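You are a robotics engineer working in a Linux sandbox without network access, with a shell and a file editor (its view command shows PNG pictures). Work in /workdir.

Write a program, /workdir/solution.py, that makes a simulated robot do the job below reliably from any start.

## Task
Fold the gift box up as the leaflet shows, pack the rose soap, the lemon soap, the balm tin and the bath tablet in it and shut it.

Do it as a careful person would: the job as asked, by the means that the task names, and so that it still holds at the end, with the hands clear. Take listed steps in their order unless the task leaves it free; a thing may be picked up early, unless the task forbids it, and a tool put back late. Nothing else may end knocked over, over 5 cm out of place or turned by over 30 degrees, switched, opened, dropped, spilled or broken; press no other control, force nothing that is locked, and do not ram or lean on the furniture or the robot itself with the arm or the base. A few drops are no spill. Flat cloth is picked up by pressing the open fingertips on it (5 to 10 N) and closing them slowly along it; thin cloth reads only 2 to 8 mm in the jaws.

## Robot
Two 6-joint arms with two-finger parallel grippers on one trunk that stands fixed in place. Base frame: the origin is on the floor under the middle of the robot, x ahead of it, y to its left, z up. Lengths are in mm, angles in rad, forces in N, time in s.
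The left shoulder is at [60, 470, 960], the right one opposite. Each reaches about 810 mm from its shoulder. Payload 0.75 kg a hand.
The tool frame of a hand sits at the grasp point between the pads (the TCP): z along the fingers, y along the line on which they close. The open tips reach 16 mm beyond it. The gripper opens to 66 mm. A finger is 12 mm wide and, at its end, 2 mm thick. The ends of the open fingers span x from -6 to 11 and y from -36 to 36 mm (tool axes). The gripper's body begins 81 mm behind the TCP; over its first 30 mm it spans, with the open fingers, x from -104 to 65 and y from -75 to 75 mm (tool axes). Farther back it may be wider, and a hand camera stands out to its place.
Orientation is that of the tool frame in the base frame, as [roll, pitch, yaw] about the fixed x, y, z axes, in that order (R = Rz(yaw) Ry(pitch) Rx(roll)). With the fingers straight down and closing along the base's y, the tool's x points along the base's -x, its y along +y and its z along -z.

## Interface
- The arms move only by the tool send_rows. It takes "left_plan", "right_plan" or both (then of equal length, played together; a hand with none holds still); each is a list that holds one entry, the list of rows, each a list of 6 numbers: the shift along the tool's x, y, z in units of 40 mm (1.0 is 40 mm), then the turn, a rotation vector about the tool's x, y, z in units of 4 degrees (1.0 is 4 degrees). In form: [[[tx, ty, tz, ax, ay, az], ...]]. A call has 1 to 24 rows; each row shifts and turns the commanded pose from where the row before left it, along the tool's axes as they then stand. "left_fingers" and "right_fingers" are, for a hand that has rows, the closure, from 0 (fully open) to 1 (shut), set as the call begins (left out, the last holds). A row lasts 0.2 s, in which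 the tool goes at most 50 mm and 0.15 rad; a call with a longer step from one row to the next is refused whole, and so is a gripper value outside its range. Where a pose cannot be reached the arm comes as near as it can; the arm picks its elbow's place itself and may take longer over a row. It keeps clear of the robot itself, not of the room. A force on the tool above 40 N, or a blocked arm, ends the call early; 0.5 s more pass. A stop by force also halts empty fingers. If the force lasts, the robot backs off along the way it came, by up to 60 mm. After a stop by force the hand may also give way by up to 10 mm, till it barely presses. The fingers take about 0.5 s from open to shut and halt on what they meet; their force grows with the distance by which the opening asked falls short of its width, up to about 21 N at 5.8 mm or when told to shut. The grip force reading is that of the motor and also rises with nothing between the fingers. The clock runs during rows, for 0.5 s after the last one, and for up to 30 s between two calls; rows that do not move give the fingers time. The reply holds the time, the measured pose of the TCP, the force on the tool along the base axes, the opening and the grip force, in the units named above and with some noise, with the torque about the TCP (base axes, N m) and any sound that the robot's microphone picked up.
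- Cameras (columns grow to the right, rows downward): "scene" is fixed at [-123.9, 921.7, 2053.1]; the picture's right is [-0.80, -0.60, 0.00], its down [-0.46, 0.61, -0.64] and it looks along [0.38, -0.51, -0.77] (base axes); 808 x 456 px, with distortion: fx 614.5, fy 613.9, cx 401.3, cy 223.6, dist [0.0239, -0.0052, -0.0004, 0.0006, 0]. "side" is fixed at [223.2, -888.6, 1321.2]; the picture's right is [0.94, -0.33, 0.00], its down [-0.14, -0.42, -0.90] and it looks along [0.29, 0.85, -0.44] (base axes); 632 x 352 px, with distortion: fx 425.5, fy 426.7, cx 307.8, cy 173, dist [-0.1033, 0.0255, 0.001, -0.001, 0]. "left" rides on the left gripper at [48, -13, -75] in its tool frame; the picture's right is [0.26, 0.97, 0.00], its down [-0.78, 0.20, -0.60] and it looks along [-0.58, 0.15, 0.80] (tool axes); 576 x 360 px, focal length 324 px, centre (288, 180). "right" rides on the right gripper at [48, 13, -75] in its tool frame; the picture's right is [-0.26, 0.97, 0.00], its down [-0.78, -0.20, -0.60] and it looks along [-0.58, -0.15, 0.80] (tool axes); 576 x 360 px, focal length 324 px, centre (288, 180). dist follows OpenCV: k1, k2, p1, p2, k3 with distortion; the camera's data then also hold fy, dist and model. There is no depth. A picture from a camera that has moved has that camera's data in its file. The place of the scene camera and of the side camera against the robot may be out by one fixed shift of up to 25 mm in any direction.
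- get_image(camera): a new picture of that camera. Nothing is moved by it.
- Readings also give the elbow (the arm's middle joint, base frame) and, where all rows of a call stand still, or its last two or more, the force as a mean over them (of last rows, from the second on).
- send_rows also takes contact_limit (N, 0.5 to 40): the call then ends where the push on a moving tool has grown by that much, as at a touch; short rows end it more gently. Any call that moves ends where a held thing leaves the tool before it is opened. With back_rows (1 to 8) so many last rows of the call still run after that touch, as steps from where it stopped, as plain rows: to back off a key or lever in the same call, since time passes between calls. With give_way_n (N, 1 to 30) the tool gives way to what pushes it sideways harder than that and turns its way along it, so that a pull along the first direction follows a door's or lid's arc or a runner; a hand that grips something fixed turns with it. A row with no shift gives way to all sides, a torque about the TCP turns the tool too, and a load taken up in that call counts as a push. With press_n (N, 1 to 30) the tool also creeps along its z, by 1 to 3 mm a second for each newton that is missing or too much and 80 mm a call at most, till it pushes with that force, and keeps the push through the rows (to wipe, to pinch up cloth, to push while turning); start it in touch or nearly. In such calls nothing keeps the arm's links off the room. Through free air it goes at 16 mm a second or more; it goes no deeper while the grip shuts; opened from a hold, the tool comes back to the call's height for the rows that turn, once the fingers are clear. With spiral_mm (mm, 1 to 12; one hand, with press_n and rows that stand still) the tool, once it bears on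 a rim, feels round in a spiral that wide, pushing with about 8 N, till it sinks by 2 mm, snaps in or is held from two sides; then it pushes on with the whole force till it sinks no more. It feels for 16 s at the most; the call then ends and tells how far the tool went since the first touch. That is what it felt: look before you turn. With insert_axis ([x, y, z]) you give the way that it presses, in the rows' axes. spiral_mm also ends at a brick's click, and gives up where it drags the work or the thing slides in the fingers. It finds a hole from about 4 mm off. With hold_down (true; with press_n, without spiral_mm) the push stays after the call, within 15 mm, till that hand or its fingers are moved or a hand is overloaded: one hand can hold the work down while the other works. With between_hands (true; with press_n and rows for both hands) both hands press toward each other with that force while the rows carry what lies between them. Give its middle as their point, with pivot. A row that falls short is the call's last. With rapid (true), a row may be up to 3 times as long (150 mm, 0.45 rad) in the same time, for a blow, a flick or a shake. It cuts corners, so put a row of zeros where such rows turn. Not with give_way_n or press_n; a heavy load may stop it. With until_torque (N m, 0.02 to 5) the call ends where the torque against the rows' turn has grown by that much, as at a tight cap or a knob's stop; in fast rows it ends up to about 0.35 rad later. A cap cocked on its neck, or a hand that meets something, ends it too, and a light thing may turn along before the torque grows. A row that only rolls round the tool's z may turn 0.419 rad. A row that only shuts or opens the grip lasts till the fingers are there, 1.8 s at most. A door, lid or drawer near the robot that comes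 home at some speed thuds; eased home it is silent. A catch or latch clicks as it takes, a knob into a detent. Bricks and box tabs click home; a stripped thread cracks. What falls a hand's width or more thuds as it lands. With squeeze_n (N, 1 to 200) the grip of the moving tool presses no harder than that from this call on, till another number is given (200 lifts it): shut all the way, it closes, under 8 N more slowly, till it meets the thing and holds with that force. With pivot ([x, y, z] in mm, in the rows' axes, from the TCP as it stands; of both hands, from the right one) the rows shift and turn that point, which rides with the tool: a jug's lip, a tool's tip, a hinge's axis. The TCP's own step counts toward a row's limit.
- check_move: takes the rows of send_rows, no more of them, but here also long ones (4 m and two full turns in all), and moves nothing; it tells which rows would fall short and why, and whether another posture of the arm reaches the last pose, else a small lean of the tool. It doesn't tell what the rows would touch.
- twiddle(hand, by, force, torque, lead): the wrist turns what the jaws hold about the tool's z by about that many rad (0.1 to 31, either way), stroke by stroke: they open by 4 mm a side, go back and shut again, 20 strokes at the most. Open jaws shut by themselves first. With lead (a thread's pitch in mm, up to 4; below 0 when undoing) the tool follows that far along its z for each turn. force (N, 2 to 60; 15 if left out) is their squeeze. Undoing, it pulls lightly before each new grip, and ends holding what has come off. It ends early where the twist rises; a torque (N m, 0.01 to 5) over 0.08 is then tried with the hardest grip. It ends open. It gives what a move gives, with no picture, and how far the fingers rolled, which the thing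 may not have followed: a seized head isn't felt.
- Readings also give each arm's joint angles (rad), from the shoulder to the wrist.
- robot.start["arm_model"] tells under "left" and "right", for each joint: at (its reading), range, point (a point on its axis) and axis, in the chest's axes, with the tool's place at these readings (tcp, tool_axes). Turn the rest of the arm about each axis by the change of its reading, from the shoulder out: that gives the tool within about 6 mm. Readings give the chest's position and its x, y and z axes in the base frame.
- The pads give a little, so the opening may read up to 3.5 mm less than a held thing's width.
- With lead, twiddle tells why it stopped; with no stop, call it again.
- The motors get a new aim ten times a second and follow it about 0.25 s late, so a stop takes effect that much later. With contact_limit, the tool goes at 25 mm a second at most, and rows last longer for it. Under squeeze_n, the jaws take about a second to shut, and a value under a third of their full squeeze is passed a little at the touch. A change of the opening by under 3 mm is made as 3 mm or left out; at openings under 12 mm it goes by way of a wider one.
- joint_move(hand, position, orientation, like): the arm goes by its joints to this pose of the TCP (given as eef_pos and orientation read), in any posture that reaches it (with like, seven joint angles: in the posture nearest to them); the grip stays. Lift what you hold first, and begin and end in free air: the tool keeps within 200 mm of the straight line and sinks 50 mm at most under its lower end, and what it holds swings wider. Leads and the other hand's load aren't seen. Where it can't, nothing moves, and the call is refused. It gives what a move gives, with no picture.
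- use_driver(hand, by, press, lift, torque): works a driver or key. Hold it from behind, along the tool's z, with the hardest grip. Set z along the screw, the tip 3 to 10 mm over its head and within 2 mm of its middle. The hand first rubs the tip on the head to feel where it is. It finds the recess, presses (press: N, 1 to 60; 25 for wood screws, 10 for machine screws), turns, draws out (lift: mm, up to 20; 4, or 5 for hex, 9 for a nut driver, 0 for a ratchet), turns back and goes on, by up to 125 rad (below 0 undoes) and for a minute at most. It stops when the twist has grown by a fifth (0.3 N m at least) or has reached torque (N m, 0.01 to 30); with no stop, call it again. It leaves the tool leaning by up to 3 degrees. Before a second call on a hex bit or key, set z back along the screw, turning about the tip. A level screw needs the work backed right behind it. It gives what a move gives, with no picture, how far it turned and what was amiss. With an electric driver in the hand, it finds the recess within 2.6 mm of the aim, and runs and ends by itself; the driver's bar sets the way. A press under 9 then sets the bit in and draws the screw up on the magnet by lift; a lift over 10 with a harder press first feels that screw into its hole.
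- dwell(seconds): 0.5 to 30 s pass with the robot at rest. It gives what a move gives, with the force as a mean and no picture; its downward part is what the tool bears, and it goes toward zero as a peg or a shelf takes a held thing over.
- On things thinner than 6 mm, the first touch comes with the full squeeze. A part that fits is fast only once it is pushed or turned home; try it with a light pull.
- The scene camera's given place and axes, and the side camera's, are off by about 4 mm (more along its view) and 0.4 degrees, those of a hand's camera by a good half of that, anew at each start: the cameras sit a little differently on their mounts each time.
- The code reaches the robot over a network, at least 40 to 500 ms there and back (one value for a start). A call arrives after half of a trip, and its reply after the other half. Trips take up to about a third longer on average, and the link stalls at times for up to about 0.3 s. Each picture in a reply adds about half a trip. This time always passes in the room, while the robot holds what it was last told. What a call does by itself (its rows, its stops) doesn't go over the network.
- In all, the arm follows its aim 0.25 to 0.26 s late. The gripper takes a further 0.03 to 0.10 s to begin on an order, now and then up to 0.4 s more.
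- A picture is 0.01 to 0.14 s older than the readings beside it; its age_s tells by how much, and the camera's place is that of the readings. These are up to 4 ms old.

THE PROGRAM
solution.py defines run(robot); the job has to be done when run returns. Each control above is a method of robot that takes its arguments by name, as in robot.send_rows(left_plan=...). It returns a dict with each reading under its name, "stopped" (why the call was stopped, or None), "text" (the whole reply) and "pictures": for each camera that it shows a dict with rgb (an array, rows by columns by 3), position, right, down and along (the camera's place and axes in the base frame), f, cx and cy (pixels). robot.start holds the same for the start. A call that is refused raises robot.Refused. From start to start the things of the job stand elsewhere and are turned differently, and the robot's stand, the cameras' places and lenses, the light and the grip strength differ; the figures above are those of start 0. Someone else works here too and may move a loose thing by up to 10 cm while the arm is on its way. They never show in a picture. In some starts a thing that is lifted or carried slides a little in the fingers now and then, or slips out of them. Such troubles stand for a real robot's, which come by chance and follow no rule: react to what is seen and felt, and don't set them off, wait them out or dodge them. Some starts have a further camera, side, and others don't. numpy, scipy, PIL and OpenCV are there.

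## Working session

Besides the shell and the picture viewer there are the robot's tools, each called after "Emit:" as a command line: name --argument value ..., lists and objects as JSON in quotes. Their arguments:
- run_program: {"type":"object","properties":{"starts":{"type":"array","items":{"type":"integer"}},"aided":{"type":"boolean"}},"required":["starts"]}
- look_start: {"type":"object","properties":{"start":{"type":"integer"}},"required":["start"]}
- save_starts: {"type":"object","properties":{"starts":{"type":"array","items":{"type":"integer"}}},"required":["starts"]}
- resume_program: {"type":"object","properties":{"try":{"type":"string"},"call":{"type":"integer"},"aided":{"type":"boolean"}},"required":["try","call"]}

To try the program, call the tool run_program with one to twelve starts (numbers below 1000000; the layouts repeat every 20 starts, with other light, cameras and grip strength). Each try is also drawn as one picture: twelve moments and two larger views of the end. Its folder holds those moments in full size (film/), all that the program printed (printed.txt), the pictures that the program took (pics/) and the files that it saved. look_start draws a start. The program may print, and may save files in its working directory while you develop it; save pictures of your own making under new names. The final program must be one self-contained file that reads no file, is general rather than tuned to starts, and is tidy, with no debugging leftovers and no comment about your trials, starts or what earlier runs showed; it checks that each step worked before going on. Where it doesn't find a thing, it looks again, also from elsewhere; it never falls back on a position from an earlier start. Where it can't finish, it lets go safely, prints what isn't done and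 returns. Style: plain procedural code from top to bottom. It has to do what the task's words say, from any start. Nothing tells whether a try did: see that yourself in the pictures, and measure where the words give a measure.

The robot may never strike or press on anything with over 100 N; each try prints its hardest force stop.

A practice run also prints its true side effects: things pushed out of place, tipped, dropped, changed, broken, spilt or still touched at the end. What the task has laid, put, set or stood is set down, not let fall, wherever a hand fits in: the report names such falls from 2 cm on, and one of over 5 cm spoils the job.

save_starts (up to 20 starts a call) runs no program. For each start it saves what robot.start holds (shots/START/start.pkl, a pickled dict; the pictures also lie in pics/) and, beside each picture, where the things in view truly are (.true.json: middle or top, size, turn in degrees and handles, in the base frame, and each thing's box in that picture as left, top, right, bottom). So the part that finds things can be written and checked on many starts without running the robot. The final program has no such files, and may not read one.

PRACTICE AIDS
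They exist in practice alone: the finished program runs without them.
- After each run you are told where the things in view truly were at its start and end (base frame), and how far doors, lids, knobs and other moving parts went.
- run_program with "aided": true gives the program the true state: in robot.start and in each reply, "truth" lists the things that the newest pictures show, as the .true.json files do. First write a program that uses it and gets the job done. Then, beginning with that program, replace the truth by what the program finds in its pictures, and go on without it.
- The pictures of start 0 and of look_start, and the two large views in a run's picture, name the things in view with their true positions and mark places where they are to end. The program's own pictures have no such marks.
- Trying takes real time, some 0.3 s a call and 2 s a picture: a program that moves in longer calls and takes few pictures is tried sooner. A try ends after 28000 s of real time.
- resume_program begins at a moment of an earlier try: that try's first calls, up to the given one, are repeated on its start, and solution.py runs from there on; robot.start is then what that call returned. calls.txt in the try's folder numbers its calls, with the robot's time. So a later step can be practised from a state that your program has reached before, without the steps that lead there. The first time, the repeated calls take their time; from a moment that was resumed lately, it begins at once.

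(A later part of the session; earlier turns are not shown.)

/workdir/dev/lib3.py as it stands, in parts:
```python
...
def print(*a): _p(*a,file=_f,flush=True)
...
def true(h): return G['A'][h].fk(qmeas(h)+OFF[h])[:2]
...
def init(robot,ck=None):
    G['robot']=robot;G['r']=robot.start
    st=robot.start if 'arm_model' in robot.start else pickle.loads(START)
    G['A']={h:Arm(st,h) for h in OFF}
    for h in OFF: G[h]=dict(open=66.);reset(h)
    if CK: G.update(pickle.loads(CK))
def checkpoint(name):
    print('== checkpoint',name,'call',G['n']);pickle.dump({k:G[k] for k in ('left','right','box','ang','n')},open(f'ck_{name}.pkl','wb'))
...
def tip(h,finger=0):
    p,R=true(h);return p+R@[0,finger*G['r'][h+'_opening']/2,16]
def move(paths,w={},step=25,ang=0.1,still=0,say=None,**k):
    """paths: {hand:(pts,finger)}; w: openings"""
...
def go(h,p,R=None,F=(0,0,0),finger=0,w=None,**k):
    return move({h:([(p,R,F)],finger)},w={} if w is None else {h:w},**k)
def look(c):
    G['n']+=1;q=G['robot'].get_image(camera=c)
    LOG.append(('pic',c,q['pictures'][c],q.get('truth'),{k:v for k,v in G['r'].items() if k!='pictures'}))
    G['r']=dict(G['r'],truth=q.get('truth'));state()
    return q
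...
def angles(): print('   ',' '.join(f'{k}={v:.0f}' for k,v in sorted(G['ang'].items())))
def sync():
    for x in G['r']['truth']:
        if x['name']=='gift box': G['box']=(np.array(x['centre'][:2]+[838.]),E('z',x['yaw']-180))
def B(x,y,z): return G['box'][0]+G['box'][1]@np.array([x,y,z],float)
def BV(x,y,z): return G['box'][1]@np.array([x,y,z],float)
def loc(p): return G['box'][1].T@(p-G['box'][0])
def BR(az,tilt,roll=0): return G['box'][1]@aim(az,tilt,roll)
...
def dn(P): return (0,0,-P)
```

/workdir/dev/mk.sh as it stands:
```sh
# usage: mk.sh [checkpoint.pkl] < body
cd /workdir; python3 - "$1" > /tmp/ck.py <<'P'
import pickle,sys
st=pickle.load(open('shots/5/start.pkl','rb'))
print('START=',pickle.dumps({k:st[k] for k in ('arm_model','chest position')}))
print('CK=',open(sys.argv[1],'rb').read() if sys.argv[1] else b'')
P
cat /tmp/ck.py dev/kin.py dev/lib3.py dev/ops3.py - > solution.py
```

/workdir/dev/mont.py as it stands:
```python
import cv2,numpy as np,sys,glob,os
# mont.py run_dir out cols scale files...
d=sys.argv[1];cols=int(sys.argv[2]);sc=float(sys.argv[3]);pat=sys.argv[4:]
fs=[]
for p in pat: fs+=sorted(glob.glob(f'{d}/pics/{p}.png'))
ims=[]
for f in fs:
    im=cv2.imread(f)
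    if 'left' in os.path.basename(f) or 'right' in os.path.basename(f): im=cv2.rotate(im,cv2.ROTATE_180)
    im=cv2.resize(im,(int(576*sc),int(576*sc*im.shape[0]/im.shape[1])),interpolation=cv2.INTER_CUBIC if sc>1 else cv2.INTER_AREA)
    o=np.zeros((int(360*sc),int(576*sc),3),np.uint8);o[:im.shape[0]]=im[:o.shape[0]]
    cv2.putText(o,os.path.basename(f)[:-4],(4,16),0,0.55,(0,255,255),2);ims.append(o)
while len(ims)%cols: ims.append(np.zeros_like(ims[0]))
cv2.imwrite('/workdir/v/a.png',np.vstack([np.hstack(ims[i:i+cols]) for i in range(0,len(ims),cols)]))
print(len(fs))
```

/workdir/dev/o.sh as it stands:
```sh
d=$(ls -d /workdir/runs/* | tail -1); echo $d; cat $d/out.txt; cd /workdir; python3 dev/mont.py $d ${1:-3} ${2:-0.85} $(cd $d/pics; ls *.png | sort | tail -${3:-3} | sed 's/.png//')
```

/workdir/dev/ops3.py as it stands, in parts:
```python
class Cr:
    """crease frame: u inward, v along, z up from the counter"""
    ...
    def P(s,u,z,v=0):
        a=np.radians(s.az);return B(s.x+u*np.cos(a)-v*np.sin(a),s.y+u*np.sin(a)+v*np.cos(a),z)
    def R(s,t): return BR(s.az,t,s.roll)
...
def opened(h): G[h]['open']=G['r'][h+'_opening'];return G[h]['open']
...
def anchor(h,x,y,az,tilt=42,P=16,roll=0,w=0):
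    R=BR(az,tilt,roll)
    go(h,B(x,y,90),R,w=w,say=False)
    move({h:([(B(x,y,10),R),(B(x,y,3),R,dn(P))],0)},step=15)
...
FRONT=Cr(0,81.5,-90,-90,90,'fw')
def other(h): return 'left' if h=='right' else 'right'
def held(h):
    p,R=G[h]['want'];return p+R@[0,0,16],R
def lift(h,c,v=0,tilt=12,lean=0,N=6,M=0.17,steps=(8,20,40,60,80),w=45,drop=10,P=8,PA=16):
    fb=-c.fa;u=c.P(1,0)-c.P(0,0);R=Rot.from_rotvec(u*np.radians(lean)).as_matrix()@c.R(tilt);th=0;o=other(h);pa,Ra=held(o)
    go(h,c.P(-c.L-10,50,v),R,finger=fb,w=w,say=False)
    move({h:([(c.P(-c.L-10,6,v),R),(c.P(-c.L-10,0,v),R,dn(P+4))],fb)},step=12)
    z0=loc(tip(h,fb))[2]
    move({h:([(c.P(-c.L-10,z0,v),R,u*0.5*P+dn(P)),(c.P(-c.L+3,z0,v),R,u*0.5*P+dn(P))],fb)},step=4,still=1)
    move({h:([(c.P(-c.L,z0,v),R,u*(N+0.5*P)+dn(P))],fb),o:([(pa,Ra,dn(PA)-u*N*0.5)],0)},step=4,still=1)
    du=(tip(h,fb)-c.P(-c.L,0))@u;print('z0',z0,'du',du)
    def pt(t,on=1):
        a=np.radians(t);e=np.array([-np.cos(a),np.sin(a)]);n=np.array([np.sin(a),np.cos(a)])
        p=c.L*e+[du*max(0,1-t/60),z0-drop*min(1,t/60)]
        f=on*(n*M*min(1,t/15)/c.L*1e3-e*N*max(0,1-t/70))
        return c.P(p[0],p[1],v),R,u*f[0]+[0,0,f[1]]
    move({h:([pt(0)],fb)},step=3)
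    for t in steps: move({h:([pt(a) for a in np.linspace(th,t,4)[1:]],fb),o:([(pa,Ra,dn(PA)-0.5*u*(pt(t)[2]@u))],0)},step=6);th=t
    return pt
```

Emit:
resume_program --try "025_start5" --call 95 --aided true

```text
start 5: the program ran to its end; ended at 187 s after 19 calls; force stops 0; side effects: guest box is still touched; picture: runs/028_start5/film.png
truly, at the start (base frame, mm): gift box middle [410.0, -100.0, 839.0], turned 180.0 degrees; rose soap middle [441.0, 216.0, 847.0], turned -105.0 degrees; gift box inside top [410.0, -102.0, 841.0], turned 180.0 degrees; lemon soap middle [341.0, 139.0, 847.0], turned -80.0 degrees; balm tin middle [426.0, 142.0, 847.0], turned -7.0 degrees; bath tablet middle [355.0, 224.0, 847.0], turned -4.0 degrees; gift box right front ear middle [312.0, 5.0, 839.0], turned to -0.0 degrees (shut 90.0, open 0.0); gift box right side middle [312.0, -100.0, 839.0], turned to 0.0 degrees (shut 90.0, open 0.0); gift box front wall middle [410.0, 3.0, 839.0], turned to -0.0 degrees (shut 90.0, open 0.0); gift box wall top middle [410.0, 28.0, 839.0], turned to 0.0 degrees (shut 90.0, open 0.0); gift box inner wall middle [410.0, 52.0, 839.0], turned to 0.0 degrees (shut 90.0, open 0.0); gift box right back ear middle [312.0, -203.0, 839.0], turned to 0.0 degrees (shut 90.0, open 0.0); UV steriliser start button middle [543.0, 300.0, 868.0], slid to -0.0 (shut 0.0, open 2.0); gift box back wall middle [410.0, -204.0, 839.0], turned to -0.0 degrees (shut 90.0, open 0.0); gift box left front ear middle [508.0, 5.0, 839.0], turned to -0.0 degrees (shut 90.0, open 0.0); gift box left side middle [508.0, -100.0, 839.0], turned to 0.0 degrees (shut 90.0, open 0.0)
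truly, at the end (base frame, mm): gift box middle [369.0, -73.0, 839.0], turned -179.0 degrees; rose soap middle [441.0, 216.0, 847.0], turned -105.0 degrees; gift box inside top [369.0, -74.0, 841.0], turned -179.0 degrees; lemon soap middle [341.0, 139.0, 847.0], turned -80.0 degrees; balm tin middle [426.0, 142.0, 847.0], turned -7.0 degrees; bath tablet middle [355.0, 224.0, 847.0], turned -4.0 degrees; gift box back wall middle [372.0, -176.0, 840.0], turned to 0.0 degrees (shut 90.0, open 0.0); gift box right back ear middle [311.0, -160.0, 866.0], turned to 71.8 degrees (shut 90.0, open 0.0); gift box left back ear middle [433.0, -159.0, 867.0], turned to 67.8 degrees (shut 90.0, open 0.0); gift box right side middle [287.0, -75.0, 860.0], turned to 74.1 degrees (shut 90.0, open 0.0); gift box left side middle [452.0, -71.0, 860.0], turned to 71.7 degrees (shut 90.0, open 0.0); gift box inner wall middle [365.0, 80.0, 840.0], turned to -0.1 degrees (shut 90.0, open 0.0); gift box left front ear middle [426.0, 17.0, 868.0], turned to 67.4 degrees (shut 90.0, open 0.0); gift box wall top middle [366.0, 55.0, 840.0], turned to -0.4 degrees (shut 90.0, open 0.0); gift box right front ear middle [309.0, 14.0, 867.0], turned to 67.5 degrees (shut 90.0, open 0.0); gift box front wall middle [366.0, 31.0, 840.0], turned to 0.3 degrees (shut 90.0, open 0.0)
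truly, parts that move: gift box right front ear turns from 90 (shut) to 0 (open) degrees: -0 at the start, -0 to 67.5 on the way, 67.5 at the end; gift box right side turns from 90 (shut) to 0 (open) degrees: 0 at the start, 0 to 74.1 on the way, 74.1 at the end; gift box front wall turns from 90 (shut) to 0 (open) degrees: -0 at the start, -0 to 9.6 on the way, 0.3 at the end; gift box wall top turns from 90 (shut) to 0 (open) degrees: 0 at the start, -0.4 to 8.4 on the way, -0.4 at the end; gift box inner wall turns from 90 (shut) to 0 (open) degrees: 0 at the start, -0.1 to 7.5 on the way, -0.1 at the end; gift box right back ear turns from 90 (shut) to 0 (open) degrees: 0 at the start, 0 to 71.8 on the way, 71.8 at the end; UV steriliser start button slides from 0 (shut) to 2 (open) mm: -0 at the start, -0 to -0 on the way, -0 at the end; gift box back wall turns from 90 (shut) to 0 (open) degrees: -0 at the start, -0 to -0 on the way, 0 at the end
```

```bash
cd /workdir; sh dev/o.sh 3 0.85 3
```

```text
/workdir/runs/028_start5
    lbe=68 lfe=68 ls=72 rbe=72 rfe=68 rs=74
r [  0 -30   3] e[-2  0  7] F[-4 -4 25] o0  | 369,-70 y1 
l [ 12 182   0] e[-2  4 -4] F[ 0  0 16] o44  | 369,-70 y1 
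l [ 12 168  -4] e[-1 14  0] F[-10  20  18] o47  | 369,-70 y1 
l [ 12 172  -4] e[-4  0  0] F[1 8 5] o46 r [  0 -30   3] e[-4  5  6] F[-2 -2 23] o0  | 369,-72 y2 
z0 -4.187040562254651 du 0.17629011748270848
l [ 12 171  -4] e[-4  0  0] F[ 1  5 -2] o46  | 369,-72 y2 
l [ 12 170   7] e[-3  0 -1] F[-1  6 -2] o46 r [  0 -30   3] e[-4  5  6] F[-2 -1 23] o0  | 369,-73 y2 iw=2 wt=2 fw=4 
l [ 12 166  23] e[-3  0  0] F[-2  7 -2] o46 r [  0 -30   3] e[-4  5  6] F[-2 -1 23] o0  | 369,-73 y1 iw=8 wt=8 fw=10 
l [ 12 150  47] e[-6 -7  1] F[-2  4  0] o45 r [  0 -30   3] e[-4  5  6] F[-1 -1 23] o0  | 369,-73 y1 wt=-0 fw=0 iw=-0 
l [ 12 126  64] e[-5 -3  1] F[-3  4  0] o45 r [  0 -30   3] e[-3  5  7] F[-1  0 24] o0  | 369,-73 y1 
l [12 97 74] e[-5 -4  3] F[-4  6  0] o45 r [  0 -30   3] e[-3  5  7] F[-1  0 25] o0  | 369,-73 y1 
l [  0 166 110] e[-1  2 -2] F[ 0  1 -2] o45  | 369,-73 y1 
    fw=0 iw=-0 lbe=68 lfe=68 ls=72 rbe=72 rfe=68 rs=74 wt=-0
== checkpoint fa call 114
3
```

```bash
cd /workdir; cat dev/outline.py | head -30; python3 - <<'E'
import json,glob,pickle,numpy as np
for s in range(20):
    T={}
    for f in glob.glob(f'shots/{s}/pics/*.true.json'):
        for x in json.load(open(f))['things']: T[x['name']]=x
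    b=T['gift box'];c=np.array(b['centre'][:2]);a=np.radians(b['yaw']-180);R=np.array([[np.cos(a),-np.sin(a)],[np.sin(a),np.cos(a)]])
    it={n:np.round((np.array(T[n]['centre'][:2])-c)@R).astype(int).tolist() for n in ('lemon soap','balm tin','bath tablet','rose soap') if n in T}
    cams=[f.split('_')[-1][:-4] for f in glob.glob(f'shots/{s}/pics/*.png')]
    st=pickle.load(open(f'shots/{s}/start.pkl','rb'))
    print(s,c,round((b['yaw'])%360-180),list(it.values()),'side' in cams,np.round(st['pictures']['scene']['position']),b['centre'][2])
E
```

```text
import cv2,numpy as np,pickle,json,glob
def proj(c,P):
    d=P-c['position'];z=d@c['along'];x=d@c['right']/z;y=d@c['down']/z
    if 'dist' in c:
        k1,k2,p1,p2,k3=c['dist'];r=x*x+y*y;s=1+k1*r+k2*r*r+k3*r**3
        x,y=x*s+2*p1*x*y+p2*(r+2*x*x),y*s+p1*(r+2*y*y)+2*p2*x*y
    return c['f']*x+c['cx']-.5,c.get('fy',c['f'])*y+c['cy']-.5
def truth(s):
    T={}
    for f in glob.glob(f'shots/{s}/pics/*.true.json'):
        for t in json.load(open(f))['things']: T[t['name']]=t
    return T
if __name__=='__main__':
    S=3
    gy,gx=np.meshgrid(np.arange(200*S,-340*S,-1)/S,np.arange(150*S,-150*S,-1)/S)
    ims=[]
    for s in range(20):
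        d=pickle.load(open(f'shots/{s}/start.pkl','rb'));T=truth(s)
        b=T['gift box'];a=np.radians(b['yaw']-180)
        P=np.stack([b['centre'][0]+np.cos(a)*gx-np.sin(a)*gy,b['centre'][1]+np.sin(a)*gx+np.cos(a)*gy,gx*0+840],-1)
        c=d['pictures']['scene'];u,v=proj(c,P)
        ims.append(cv2.remap(c['rgb'],u.astype('f4'),v.astype('f4'),cv2.INTER_CUBIC))
    def teal(im):
        f=im.astype('f4')+5;return np.clip(((f[...,1]+f[...,2])/2-f[...,0])/((f[...,1]+f[...,2])/2)/0.4,0,1)
    good=[1,2,3,4,5,6,7,9,11,12,18]
    ref=teal(ims[3]);acc=[]
    for s in good:
        W=np.eye(3,dtype='f4')[:2]
        _,W=cv2.findTransformECC(cv2.GaussianBlur(ref,(0,0),8),cv2.GaussianBlur(teal(ims[s]),(0,0),8),W,cv2.MOTION_AFFINE)
        print(s,W.round(3).tolist());acc.append(W)
0 [ 532. -156.] 7 [[-52, 237], [26, 240], [-22, 345], [63, 326]] True [-124.  922. 2053.] 839.0
1 [ 529. -156.] 8 [[-40, 262], [59, 222], [-28, 333], [45, 316]] True [ 285.  422. 1637.] 839.0
2 [ 384. -102.] 9 [[15, 247], [98, 233], [20, 339], [110, 313]] True [ 786. -651. 1434.] 839.0
3 [ 382. -101.] 4 [[-48, 251], [43, 240], [-51, 341], [50, 335]] True [ 564.  509. 1562.] 839.0
4 [ 335. -254.] 11 [[15, 239], [114, 225], [50, 334], [116, 291]] True [ 677. -756. 1548.] 839.0
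5 [ 410. -100.] 0 [[-69, 239], [16, 242], [-55, 324], [31, 316]] True [ 145. -754. 1462.] 839.0
6 [ 366. -205.] 4 [[-26, 249], [43, 242], [-23, 316], [58, 336]] True [ 653. -763. 1501.] 839.0
7 [ 410. -200.] 0 [[-55, 233], [29, 238], [-56, 329], [15, 333]] True [ 422.  489. 1506.] 839.0
8 [ 506. -102.] 6 [[-34, 247], [62, 234], [-18, 324], [63, 336]] True [ 294.  559. 1561.] 839.0
9 [332. -98.] -2 [[-44, 243], [46, 249], [-55, 324], [60, 340]] True [ 667.  351. 1602.] 839.0
10 [ 436. -235.] -4 [[-112, 276], [-29, 271], [-92, 351], [-17, 359]] True [ -11. -831. 1973.] 839.0
11 [379. -99.] -16 [[-107, 249], [0, 285], [-132, 349], [-58, 382]] True [ 659. -544. 1600.] 839.0
12 [ 460. -101.] 0 [[-57, 251], [13, 232], [-69, 342], [18, 332]] True [ 734.  460. 1542.] 839.0
13 [ 388. -149.] -5 [[-42, 232], [41, 244], [-76, 318], [25, 333]] True [ -146. -1069.  2178.] 839.0
14 [ 510. -100.] 0 [[-62, 219], [24, 234], [-59, 333], [17, 322]] True [ 241. -688. 1544.] 839.0
15 [ 483. -256.] -7 [[-103, 231], [-21, 236], [-114, 332], [-20, 314]] True [ 707.  271. 1614.] 839.0
16 [ 483. -100.] -21 [[-113, 210], [-14, 240], [-162, 303], [-71, 312]] True [ 100.  654. 1881.] 839.0
17 [ 383. -158.] -17 [[-97, 218], [-21, 253], [-109, 325], [-31, 329]] True [-127.  348. 1484.] 839.0
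18 [397. -53.] -8 [[-68, 220], [11, 240], [-101, 312], [-15, 308]] True [ 733. -540. 1518.] 839.0
19 [ 434. -258.] -16 [[-91, 226], [-19, 251], [-104, 321], [-32, 338]] True [ 165. -654. 1677.] 839.0
```

```bash
cd /workdir; python3 - <<'E'
s=open('dev/ops3.py').read()
s=s[:s.index('def lift(')]+'''
INNER=Cr(0,128,-90,-90,43.5,'iw')
def catch(h,c,v=0,tilt=10,lean=0,N=8,M=0.15,steps=(15,30,45,60,70),w=45,P=3,PA=16):
    fb=-c.fa;u=c.P(1,0)-c.P(0,0);R=Rot.from_rotvec(u*np.radians(lean)).as_matrix()@c.R(tilt);th=0;o=other(h);pa,Ra=held(o)
    go(h,c.P(-c.L-8,50,v),R,finger=fb,w=w,say=False)
    move({h:([(c.P(-c.L-8,6,v),R),(c.P(-c.L-8,0,v),R,dn(12))],fb)},step=12)
    z0=loc(tip(h,fb))[2]
    move({h:([(c.P(-c.L-8,z0,v),R,dn(P)),(c.P(-c.L+2,z0,v),R,u*P+dn(P))],fb)},step=3,still=1)
    move({h:([(c.P(-c.L,z0,v),R,u*N+dn(P))],fb),o:([(pa,Ra,dn(PA)-u*N*0.4)],0)},step=4,still=1)
    du=(tip(h,fb)-c.P(-c.L,0))@u;print('z0',z0,'du',du)
    def pt(t,on=1,out=0):
        a=np.radians(t);e=np.array([-np.cos(a),np.sin(a)]);n=np.array([np.sin(a),np.cos(a)])
        p=(c.L+out)*e+[du,z0]
        f=on*(n*M*min(1,t/20)/c.L*1e3-e*N)
        return c.P(p[0],p[1],v),R,u*f[0]+[0,0,f[1]]
    for t in steps: move({h:([pt(a) for a in np.linspace(th,t,4)[1:]],fb),o:([(pa,Ra,dn(PA)-0.4*u*(pt(t)[2]@u))],0)},step=6);th=t
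    move({h:([pt(th,0.3,0),pt(th-10,0,8),pt(th-15,0,25)],fb),o:([(pa,Ra,dn(PA))],0)},step=6);look(h);sync();angles()
def front(h,v=0):
    c=FRONT
    def Q(y,z,t,f=(0,0)): return B(v,y,z),c.R(t),BV(0,*f)
    go(h,*Q(190,50,30),finger=-1,w=0,say=False)
    go(h,*Q(182,3,30),finger=-1,step=12)
    for q in ((160,5,30,(-2,1)),(145,22,30,(-2,2)),(125,38,30,(-3,2)),(105,47,30,(-4,1)),(86,50,30,(-5,0))): go(h,*Q(*q),finger=-1,step=6)
    look('side')
    go(h,*Q(78,66,25,(-5,0)),finger=-1,step=6,w=45)
    for q in ((66,68,20,(-5,-3)),(56,60,15,(-3,-5)),(50,47,10,(0,-6))): go(h,*Q(*q),finger=-1,step=6)
    look('side');checkpoint('fb')
'''
open('dev/ops3.py','w').write(s)
E
sh dev/mk.sh runs/025_start5/ck_ears.pkl <<'E'
def run(robot):
    init(robot);look('scene');sync();angles()
    go('right',B(0,-25,40),BR(80,38),say=False);go('right',B(0,-30,60),BR(90,45),say=False)
    anchor('right',0,-40,90,45,P=14)
    catch('left',INNER,v=12,PA=14);look('side')
    checkpoint('fa')
    front('left',12)
E
```

```text
(no output)
```

Emit:
resume_program --try "025_start5" --call 95 --aided true

```text
start 5: the program ran to its end; ended at 199 s after 30 calls; force stops 0; side effects: guest box is still touched; guest box inner is still touched; picture: runs/029_start5/film.png
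truly, at the start (base frame, mm): gift box middle [410.0, -100.0, 839.0], turned 180.0 degrees; rose soap middle [441.0, 216.0, 847.0], turned -105.0 degrees; gift box inside top [410.0, -102.0, 841.0], turned 180.0 degrees; lemon soap middle [341.0, 139.0, 847.0], turned -80.0 degrees; balm tin middle [426.0, 142.0, 847.0], turned -7.0 degrees; bath tablet middle [355.0, 224.0, 847.0], turned -4.0 degrees; gift box right front ear middle [312.0, 5.0, 839.0], turned to -0.0 degrees (shut 90.0, open 0.0); gift box right side middle [312.0, -100.0, 839.0], turned to 0.0 degrees (shut 90.0, open 0.0); gift box front wall middle [410.0, 3.0, 839.0], turned to -0.0 degrees (shut 90.0, open 0.0); gift box wall top middle [410.0, 28.0, 839.0], turned to 0.0 degrees (shut 90.0, open 0.0); gift box inner wall middle [410.0, 52.0, 839.0], turned to 0.0 degrees (shut 90.0, open 0.0); gift box right back ear middle [312.0, -203.0, 839.0], turned to 0.0 degrees (shut 90.0, open 0.0); UV steriliser start button middle [543.0, 300.0, 868.0], slid to -0.0 (shut 0.0, open 2.0); gift box back wall middle [410.0, -204.0, 839.0], turned to -0.0 degrees (shut 90.0, open 0.0); gift box left front ear middle [508.0, 5.0, 839.0], turned to -0.0 degrees (shut 90.0, open 0.0); gift box left side middle [508.0, -100.0, 839.0], turned to 0.0 degrees (shut 90.0, open 0.0)
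truly, at the end (base frame, mm): gift box middle [371.0, -74.0, 839.0], turned 180.0 degrees; rose soap middle [441.0, 216.0, 847.0], turned -105.0 degrees; lemon soap middle [341.0, 139.0, 847.0], turned -80.0 degrees; balm tin middle [426.0, 142.0, 847.0], turned -7.0 degrees; bath tablet middle [355.0, 224.0, 847.0], turned -4.0 degrees; gift box inner wall middle [371.0, 23.0, 881.0], turned to 10.5 degrees (shut 90.0, open 0.0); gift box wall top middle [371.0, 41.0, 865.0], turned to 98.0 degrees (shut 90.0, open 0.0); gift box front wall middle [371.0, 26.0, 851.0], turned to 32.7 degrees (shut 90.0, open 0.0); gift box left front ear middle [427.0, 9.0, 867.0], turned to 80.4 degrees (shut 90.0, open 0.0); gift box back wall middle [371.0, -177.0, 840.0], turned to 0.0 degrees (shut 90.0, open 0.0); gift box right front ear middle [315.0, 9.0, 867.0], turned to 79.0 degrees (shut 90.0, open 0.0); gift box right back ear middle [312.0, -160.0, 866.0], turned to 71.8 degrees (shut 90.0, open 0.0); gift box left back ear middle [431.0, -162.0, 866.0], turned to 67.8 degrees (shut 90.0, open 0.0); gift box left side middle [453.0, -74.0, 860.0], turned to 74.9 degrees (shut 90.0, open 0.0); gift box right side middle [289.0, -74.0, 861.0], turned to 76.5 degrees (shut 90.0, open 0.0); gift box lid middle [371.0, -275.0, 840.0], turned to -0.0 degrees (shut 90.0, open 0.0)
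truly, parts that move: gift box right front ear turns from 90 (shut) to 0 (open) degrees: -0 at the start, -0 to 79 on the way, 79 at the end; gift box right side turns from 90 (shut) to 0 (open) degrees: 0 at the start, 0 to 76.5 on the way, 76.5 at the end; gift box front wall turns from 90 (shut) to 0 (open) degrees: -0 at the start, -0.1 to 46 on the way, 32.7 at the end; gift box wall top turns from 90 (shut) to 0 (open) degrees: 0 at the start, 0 to 98 on the way, 98 at the end; gift box inner wall turns from 90 (shut) to 0 (open) degrees: 0 at the start, 0 to 17.1 on the way, 10.5 at the end; gift box right back ear turns from 90 (shut) to 0 (open) degrees: 0 at the start, 0 to 71.8 on the way, 71.8 at the end; UV steriliser start button slides from 0 (shut) to 2 (open) mm: -0 at the start, -0 to -0 on the way, -0 at the end; gift box back wall turns from 90 (shut) to 0 (open) degrees: -0 at the start, -0 to -0 on the way, 0 at the end
```

```bash
cd /workdir; sh dev/o.sh 3 0.85 3
```

```text
/workdir/runs/029_start5
    lbe=68 lfe=68 ls=72 rbe=72 rfe=68 rs=74
r [  0 -40   3] e[0 0 7] F[ 0  0 23] o0  | 369,-70 y1 
l [ 12 180   0] e[-2  4 -4] F[ 1  0 17] o45  | 369,-70 y1 
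l [ 12 170  -4] e[-1  4  0] F[-4 10  6] o46  | 369,-70 y1 
l [ 12 172  -4] e[-1  1  0] F[2 8 3] o46 r [  0 -40   3] e[-4  6  6] F[-3 -2 22] o0  | 369,-70 y1 
z0 -4.289129617767799 du -1.5025670780684932
l [ 12 172   7] e[0 0 1] F[-2 10 -2] o46 r [  0 -40   3] e[-5  6  6] F[-2 -1 22] o0  | 369,-71 y1 iw=4 wt=4 fw=4 
l [ 12 167  17] e[0 1 0] F[-1 11  0] o46 r [  0 -40   3] e[-5  6  6] F[-2 -1 22] o0  | 369,-71 y1 iw=10 wt=10 
l [ 12 160  26] e[ 0  4 -2] F[-3 16  4] o46 r [  0 -40   3] e[-5  7  6] F[-2 -2 22] o0  | 369,-71 y1 iw=15 wt=16 
l [ 12 151  33] e[ 0  3 -1] F[-2 13  7] o46 r [  0 -40   3] e[-5  7  6] F[-1 -1 21] o0  | 369,-72 y1 iw=16 wt=37 fw=-0 
l [ 12 144  37] e[0 3 1] F[-3 13 10] o46 r [  0 -40   3] e[-5  7  6] F[ 1  0 23] o0  | 369,-72 y1 wt=47 
l [ 12 169  52] e[ 0 -1  0] F[ 3 -4 -1] o45 r [  0 -40   3] e[-2  5  7] F[-1  0 25] o0  | 369,-72 y1 iw=3 wt=20 
    fw=-0 iw=3 lbe=68 lfe=68 ls=72 rbe=72 rfe=68 rs=74 wt=20
== checkpoint fa call 112
l [ 12 182   3] e[1 1 0] F[ 1 -1  1] o0  | 369,-72 y1 
l [ 12 160   5] e[ 1  8 -2] F[-7 14  6] o0  | 370,-72 y1 
l [ 12 145  22] e[4 2 5] F[0 5 0] o0  | 371,-74 y0 iw=14 wt=47 fw=2 
l [ 12 125  38] e[3 1 2] F[-3  6  0] o0  | 371,-74 y0 wt=61 fw=14 
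l [ 12 105  47] e[ 0 -1  2] F[-2  6  0] o0  | 371,-74 y0 wt=80 fw=26 
l [12 86 50] e[-1 -3  4] F[0 6 1] o0  | 371,-74 y0 wt=81 fw=46 lfe=76 rfe=74 
l [12 78 66] e[-7 -6  2] F[-2  5  0] o46  | 371,-74 y0 iw=6 wt=54 fw=38 lfe=68 rfe=68 
l [12 66 68] e[-7 -3 -4] F[-3  7  1] o46  | 371,-74 y0 wt=63 fw=41 
l [12 56 60] e[-7  0 -5] F[-4  8  3] o46  | 371,-74 y0 iw=10 wt=80 fw=39 lfe=69 
l [12 50 47] e[-7  3 -3] F[-9  9  7] o46  | 371,-74 y0 wt=98 fw=33 lfe=80 rfe=79 ls=75 rs=76 
== checkpoint fb call 125
3
```

```bash
cd /workdir; python3 - <<'E'
s=open('dev/ops3.py').read()
s=s[:s.index('def front(')]+'''
def front(h,v=0,z0=-3):
    c=FRONT
    def Q(y,z,t,f=(0,0)): return B(v,y,z+z0),c.R(t),BV(0,*f)
    go(h,*Q(190,50,35),finger=-1,w=0,say=False)
    go(h,*Q(182,5,35),finger=-1,step=12)
    for q in ((160,5,35,(-2,1)),(140,5,35,(-4,1)),(125,6,35,(-5,2)),(118,15,35,(-5,3)),(108,25,35,(-4,2)),(96,32,35,(-4,1)),(83,36,35,(-6,0))): go(h,*Q(*q),finger=-1,step=6)
    look('side');checkpoint('fb')
    go(h,*Q(82,50,25,(-6,0)),finger=-1,step=6,w=45)
    for q in ((72,64,25,(-6,0)),(62,65,20,(-5,-3)),(53,58,15,(-3,-5)),(50,47,10,(0,-6))): go(h,*Q(*q),finger=-1,step=6)
    look('side');checkpoint('fc')
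'''
open('dev/ops3.py','w').write(s)
E
sh dev/mk.sh runs/029_start5/ck_fa.pkl <<'E'
def run(robot):
    init(robot);look('scene');sync();angles()
    front('left',12)
E
```

```text
(no output)
```

Emit:
resume_program --try "029_start5" --call 112 --aided true

```text
start 5: the program ran to its end; ended at 201 s after 17 calls; force stops 0; side effects: guest box is still touched; guest box inner is still touched; picture: runs/030_start5/film.png
truly, at the start (base frame, mm): gift box middle [410.0, -100.0, 839.0], turned 180.0 degrees; rose soap middle [441.0, 216.0, 847.0], turned -105.0 degrees; gift box inside top [410.0, -102.0, 841.0], turned 180.0 degrees; lemon soap middle [341.0, 139.0, 847.0], turned -80.0 degrees; balm tin middle [426.0, 142.0, 847.0], turned -7.0 degrees; bath tablet middle [355.0, 224.0, 847.0], turned -4.0 degrees; gift box right front ear middle [312.0, 5.0, 839.0], turned to -0.0 degrees (shut 90.0, open 0.0); gift box right side middle [312.0, -100.0, 839.0], turned to 0.0 degrees (shut 90.0, open 0.0); gift box front wall middle [410.0, 3.0, 839.0], turned to -0.0 degrees (shut 90.0, open 0.0); gift box wall top middle [410.0, 28.0, 839.0], turned to 0.0 degrees (shut 90.0, open 0.0); gift box inner wall middle [410.0, 52.0, 839.0], turned to 0.0 degrees (shut 90.0, open 0.0); gift box right back ear middle [312.0, -203.0, 839.0], turned to 0.0 degrees (shut 90.0, open 0.0); UV steriliser start button middle [543.0, 300.0, 868.0], slid to -0.0 (shut 0.0, open 2.0); gift box back wall middle [410.0, -204.0, 839.0], turned to -0.0 degrees (shut 90.0, open 0.0); gift box left front ear middle [508.0, 5.0, 839.0], turned to -0.0 degrees (shut 90.0, open 0.0); gift box left side middle [508.0, -100.0, 839.0], turned to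 0.0 degrees (shut 90.0, open 0.0)
truly, at the end (base frame, mm): gift box middle [373.0, -89.0, 839.0], turned 178.0 degrees; rose soap middle [441.0, 216.0, 847.0], turned -105.0 degrees; gift box inside top [373.0, -90.0, 841.0], turned 178.0 degrees; lemon soap middle [341.0, 139.0, 847.0], turned -80.0 degrees; balm tin middle [426.0, 142.0, 847.0], turned -7.0 degrees; bath tablet middle [355.0, 224.0, 847.0], turned -4.0 degrees; gift box wall top middle [376.0, -13.0, 884.0], turned to 54.6 degrees (shut 90.0, open 0.0); gift box inner wall middle [375.0, -36.0, 892.0], turned to 15.2 degrees (shut 90.0, open 0.0); gift box front wall middle [376.0, -8.0, 861.0], turned to 93.4 degrees (shut 90.0, open 0.0); gift box right front ear middle [320.0, -18.0, 866.0], turned to 110.1 degrees (shut 90.0, open 0.0); gift box left front ear middle [432.0, -23.0, 866.0], turned to 112.2 degrees (shut 90.0, open 0.0); gift box back wall middle [369.0, -192.0, 839.0], turned to 0.0 degrees (shut 90.0, open 0.0); gift box right back ear middle [312.0, -172.0, 865.0], turned to 71.6 degrees (shut 90.0, open 0.0); gift box left back ear middle [429.0, -178.0, 865.0], turned to 67.6 degrees (shut 90.0, open 0.0); gift box right side middle [293.0, -86.0, 861.0], turned to 78.8 degrees (shut 90.0, open 0.0); gift box left side middle [454.0, -92.0, 861.0], turned to 77.8 degrees (shut 90.0, open 0.0)
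truly, parts that move: gift box right front ear turns from 90 (shut) to 0 (open) degrees: -0 at the start, -0 to 110.1 on the way, 110.1 at the end; gift box right side turns from 90 (shut) to 0 (open) degrees: 0 at the start, 0 to 78.8 on the way, 78.8 at the end; gift box front wall turns from 90 (shut) to 0 (open) degrees: -0 at the start, -0.1 to 93.4 on the way, 93.4 at the end; gift box wall top turns from 90 (shut) to 0 (open) degrees: 0 at the start, 0 to 54.6 on the way, 54.6 at the end; gift box inner wall turns from 90 (shut) to 0 (open) degrees: 0 at the start, 0 to 17.1 on the way, 15.2 at the end; gift box right back ear turns from 90 (shut) to 0 (open) degrees: 0 at the start, 0 to 71.8 on the way, 71.6 at the end; UV steriliser start button slides from 0 (shut) to 2 (open) mm: -0 at the start, -0 to -0 on the way, -0 at the end; gift box back wall turns from 90 (shut) to 0 (open) degrees: -0 at the start, -0 to -0 on the way, 0 at the end
```

```bash
cd /workdir; sh dev/o.sh 2 1.2 2
```

```text
/workdir/runs/030_start5
    fw=-0 iw=3 lbe=68 lfe=68 ls=72 rbe=72 rfe=68 rs=74 wt=20
l [ 12 182   2] e[ 0  1 -1] F[ 1 -1  1] o0  | 369,-72 y1 
l [ 12 160   2] e[ 0  6 -2] F[-7 15  4] o0  | 370,-73 y1 
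l [ 12 140   2] e[11  8  4] F[-7 18  8] o0  | 373,-86 y-2 iw=8 wt=29 
l [ 12 125   3] e[ 0 -6  5] F[-1  6  2] o0  | 373,-88 y-2 iw=14 wt=48 fw=9 
l [ 12 118  12] e[-1 -5  5] F[ 2  2 -2] o0  | 373,-88 y-2 iw=13 fw=18 
l [ 12 108  22] e[-1 -2  3] F[-1  5 -3] o0  | 373,-88 y-2 iw=8 wt=37 fw=33 
l [12 96 29] e[-1 -2  7] F[-6 11  7] o0  | 373,-89 y-2 iw=5 wt=35 fw=52 lfe=73 rfe=74 rs=72 
l [12 83 33] e[-1 -8 11] F[-1  7  5] o0  | 373,-89 y-2 wt=31 fw=77 lfe=84 rfe=85 ls=70 
== checkpoint fb call 123
l [12 82 47] e[-10 -11   5] F[-2  5  1] o45  | 373,-89 y-2 wt=28 fw=80 
l [12 72 61] e[-11 -10   1] F[-3  6  0] o45  | 373,-89 y-2 fw=84 rfe=88 lfe=88 
l [12 62 62] e[-11  -8  -2] F[-3  6  2] o45  | 373,-89 y-2 wt=32 iw=7 fw=89 rfe=96 lfe=96 
l [12 53 55] e[-12  -8   0] F[-4  4  5] o46  | 373,-89 y-2 wt=41 iw=11 fw=93 rfe=105 lfe=106 rs=74 ls=72 
l [12 50 44] e[-12  -9   5] F[-4  2 10] o46  | 373,-89 y-2 wt=54 iw=15 rfe=110 lfe=112 rs=79 ls=78 
== checkpoint fc call 129
2
```

View /workdir/v/a.png

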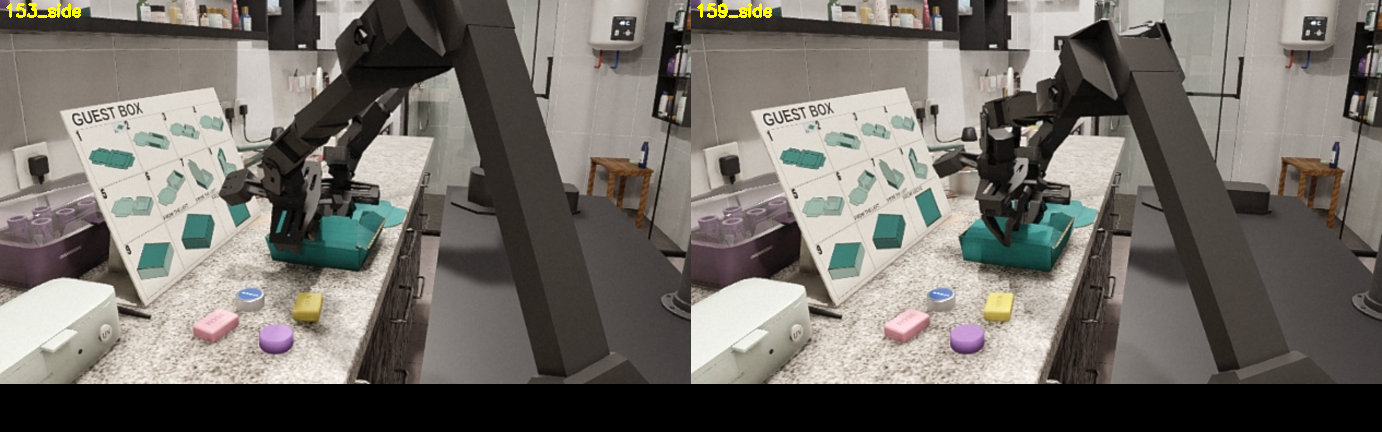

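```bash
cd /workdir; sh dev/mk.sh runs/030_start5/ck_fc.pkl <<'E'
def run(robot):
    init(robot);look('scene');sync();angles();h='left';c=FRONT;v=5;z0=-3
    def Q(y,z,t,f=(0,0)): return B(v,y,z+z0),c.R(t),BV(0,*f)
    go(h,*Q(50,47,10,(0,-8)),finger=-1,step=6)
    go('right',B(0,-40,30),say=False);go('right',B(0,-130,120),say=False)
    for q in ((47,38,6,(0,-9)),(48,28,3,(1,-9)),(52,20,0,(3,-6))): go(h,*Q(*q),finger=-1,step=6)
    look('side');look('right');checkpoint('fd')
    for w in (35,25,15):
        go(h,B(v,84,16),c.R(0),dn(2),finger=1,w=w,still=1)
    go(h,B(v,78,14),c.R(0),finger=0,w=0,still=3);opened(h);look('side');look('right');angles()
    go(h,B(v,78,14),c.R(0),finger=0,w=40,still=3)
    go(h,B(v,78,90),c.R(0),finger=0);look('side');look('right');angles()
    checkpoint('fe')
E
```

```text
(no output)
```

Emit:
resume_program --try "030_start5" --call 129 --aided true

```text
start 5: the program ran to its end; ended at 218 s after 19 calls; force stops 0; side effects: none; picture: runs/031_start5/film.png
truly, at the start (base frame, mm): gift box middle [410.0, -100.0, 839.0], turned 180.0 degrees; rose soap middle [441.0, 216.0, 847.0], turned -105.0 degrees; gift box inside top [410.0, -102.0, 841.0], turned 180.0 degrees; lemon soap middle [341.0, 139.0, 847.0], turned -80.0 degrees; balm tin middle [426.0, 142.0, 847.0], turned -7.0 degrees; bath tablet middle [355.0, 224.0, 847.0], turned -4.0 degrees; gift box right front ear middle [312.0, 5.0, 839.0], turned to -0.0 degrees (shut 90.0, open 0.0); gift box right side middle [312.0, -100.0, 839.0], turned to 0.0 degrees (shut 90.0, open 0.0); gift box front wall middle [410.0, 3.0, 839.0], turned to -0.0 degrees (shut 90.0, open 0.0); gift box wall top middle [410.0, 28.0, 839.0], turned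 to 0.0 degrees (shut 90.0, open 0.0); gift box inner wall middle [410.0, 52.0, 839.0], turned to 0.0 degrees (shut 90.0, open 0.0); gift box right back ear middle [312.0, -203.0, 839.0], turned to 0.0 degrees (shut 90.0, open 0.0); UV steriliser start button middle [543.0, 300.0, 868.0], slid to -0.0 (shut 0.0, open 2.0); gift box back wall middle [410.0, -204.0, 839.0], turned to -0.0 degrees (shut 90.0, open 0.0); gift box left front ear middle [508.0, 5.0, 839.0], turned to -0.0 degrees (shut 90.0, open 0.0); gift box left side middle [508.0, -100.0, 839.0], turned to 0.0 degrees (shut 90.0, open 0.0)
truly, at the end (base frame, mm): gift box middle [385.0, -145.0, 840.0], turned 177.0 degrees; rose soap middle [441.0, 216.0, 847.0], turned -105.0 degrees; gift box inside top [385.0, -147.0, 841.0], turned 177.0 degrees; lemon soap middle [341.0, 139.0, 847.0], turned -80.0 degrees; balm tin middle [426.0, 142.0, 847.0], turned -7.0 degrees; bath tablet middle [355.0, 224.0, 847.0], turned -4.0 degrees; gift box inner wall middle [390.0, -43.0, 901.0], turned to 9.7 degrees (shut 90.0, open 0.0); gift box wall top middle [391.0, -37.0, 877.0], turned to 42.3 degrees (shut 90.0, open 0.0); gift box front wall middle [390.0, -50.0, 857.0], turned to 52.0 degrees (shut 90.0, open 0.0); gift box right front ear middle [335.0, -59.0, 865.0], turned to 79.5 degrees (shut 90.0, open 0.0); gift box right back ear middle [322.0, -228.0, 865.0], turned to 71.4 degrees (shut 90.0, open 0.0); gift box left front ear middle [445.0, -64.0, 866.0], turned to 77.8 degrees (shut 90.0, open 0.0); gift box left back ear middle [439.0, -236.0, 865.0], turned to 67.4 degrees (shut 90.0, open 0.0); gift box back wall middle [379.0, -248.0, 840.0], turned to -0.0 degrees (shut 90.0, open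 0.0); gift box right side middle [305.0, -140.0, 861.0], turned to 79.9 degrees (shut 90.0, open 0.0); gift box left side middle [466.0, -150.0, 861.0], turned to 77.6 degrees (shut 90.0, open 0.0)
truly, parts that move: gift box right front ear turns from 90 (shut) to 0 (open) degrees: -0 at the start, -0 to 115.1 on the way, 79.5 at the end; gift box right side turns from 90 (shut) to 0 (open) degrees: 0 at the start, 0 to 87.6 on the way, 79.9 at the end; gift box front wall turns from 90 (shut) to 0 (open) degrees: -0 at the start, -0 to 94 on the way, 52 at the end; gift box wall top turns from 90 (shut) to 0 (open) degrees: 0 at the start, 0 to 83.3 on the way, 42.3 at the end; gift box inner wall turns from 90 (shut) to 0 (open) degrees: 0 at the start, 0 to 24 on the way, 9.7 at the end; gift box right back ear turns from 90 (shut) to 0 (open) degrees: 0 at the start, 0 to 71.8 on the way, 71.4 at the end; UV steriliser start button slides from 0 (shut) to 2 (open) mm: -0 at the start, -0 to -0 on the way, -0 at the end; gift box back wall turns from 90 (shut) to 0 (open) degrees: -0 at the start, -0 to 0.1 on the way, -0 at the end
```

```bash
cd /workdir; sh dev/o.sh 2 1.1 6
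```

```text
/workdir/runs/031_start5
    fw=93 iw=15 lbe=68 lfe=112 ls=78 rbe=72 rfe=110 rs=79 wt=54
l [ 5 50 44] e[-10   6   1] F[-12  19  16] o44  | 374,-89 y-2 wt=57 iw=20 rfe=113 lfe=115 rs=80 ls=80 
l [ 5 47 35] e[-5 -1  9] F[-7 10 17] o45  | 378,-98 y-3 
l [ 5 48 25] e[-4 -3 17] F[-7 10 21] o45  | 379,-99 y-3 wt=63 iw=23 ls=83 
l [ 5 52 17] e[-4 -6 25] F[-8  7 21] o45  | 379,-99 y-3 rs=84 
== checkpoint fd call 138
l [ 5 84 16] e[ 1 -5 23] F[-5 10 17] o34  | 384,-100 y-3 wt=69 rs=86 ls=86 
l [ 5 84 16] e[ 1 -9 23] F[ 3 -7 10] o26  | 384,-100 y-3 wt=76 fw=87 rfe=95 lfe=110 ls=88 
l [ 5 84 16] e[ 1 -8 23] F[ 3 -7 10] o17  | 384,-101 y-3 wt=83 iw=21 fw=84 rfe=89 lfe=93 rs=88 
l [ 5 78 14] e[ 2 -8 28] F[ 0 -4 11] o0  | 384,-103 y-3 wt=78 iw=8 lfe=89 ls=86 
    fw=84 iw=8 lbe=68 lfe=89 ls=86 rbe=72 rfe=89 rs=88 wt=78
l [ 5 78 14] e[ 6 -3 22] F[ 1 -2  4] o40  | 385,-145 y-3 wt=49 fw=53 rfe=80 lfe=78 rs=80 ls=78 
IK miss left [ 5. 78. 90.] 2.4 [ 56.3  60.4  12.6   0.  107.   54.2]
l [ 5 78 90] e[3 2 1] F[-1  4  0] o40  | 385,-145 y-3 wt=42 
    fw=53 iw=8 lbe=68 lfe=78 ls=78 rbe=72 rfe=80 rs=80 wt=42
== checkpoint fe call 148
6
```

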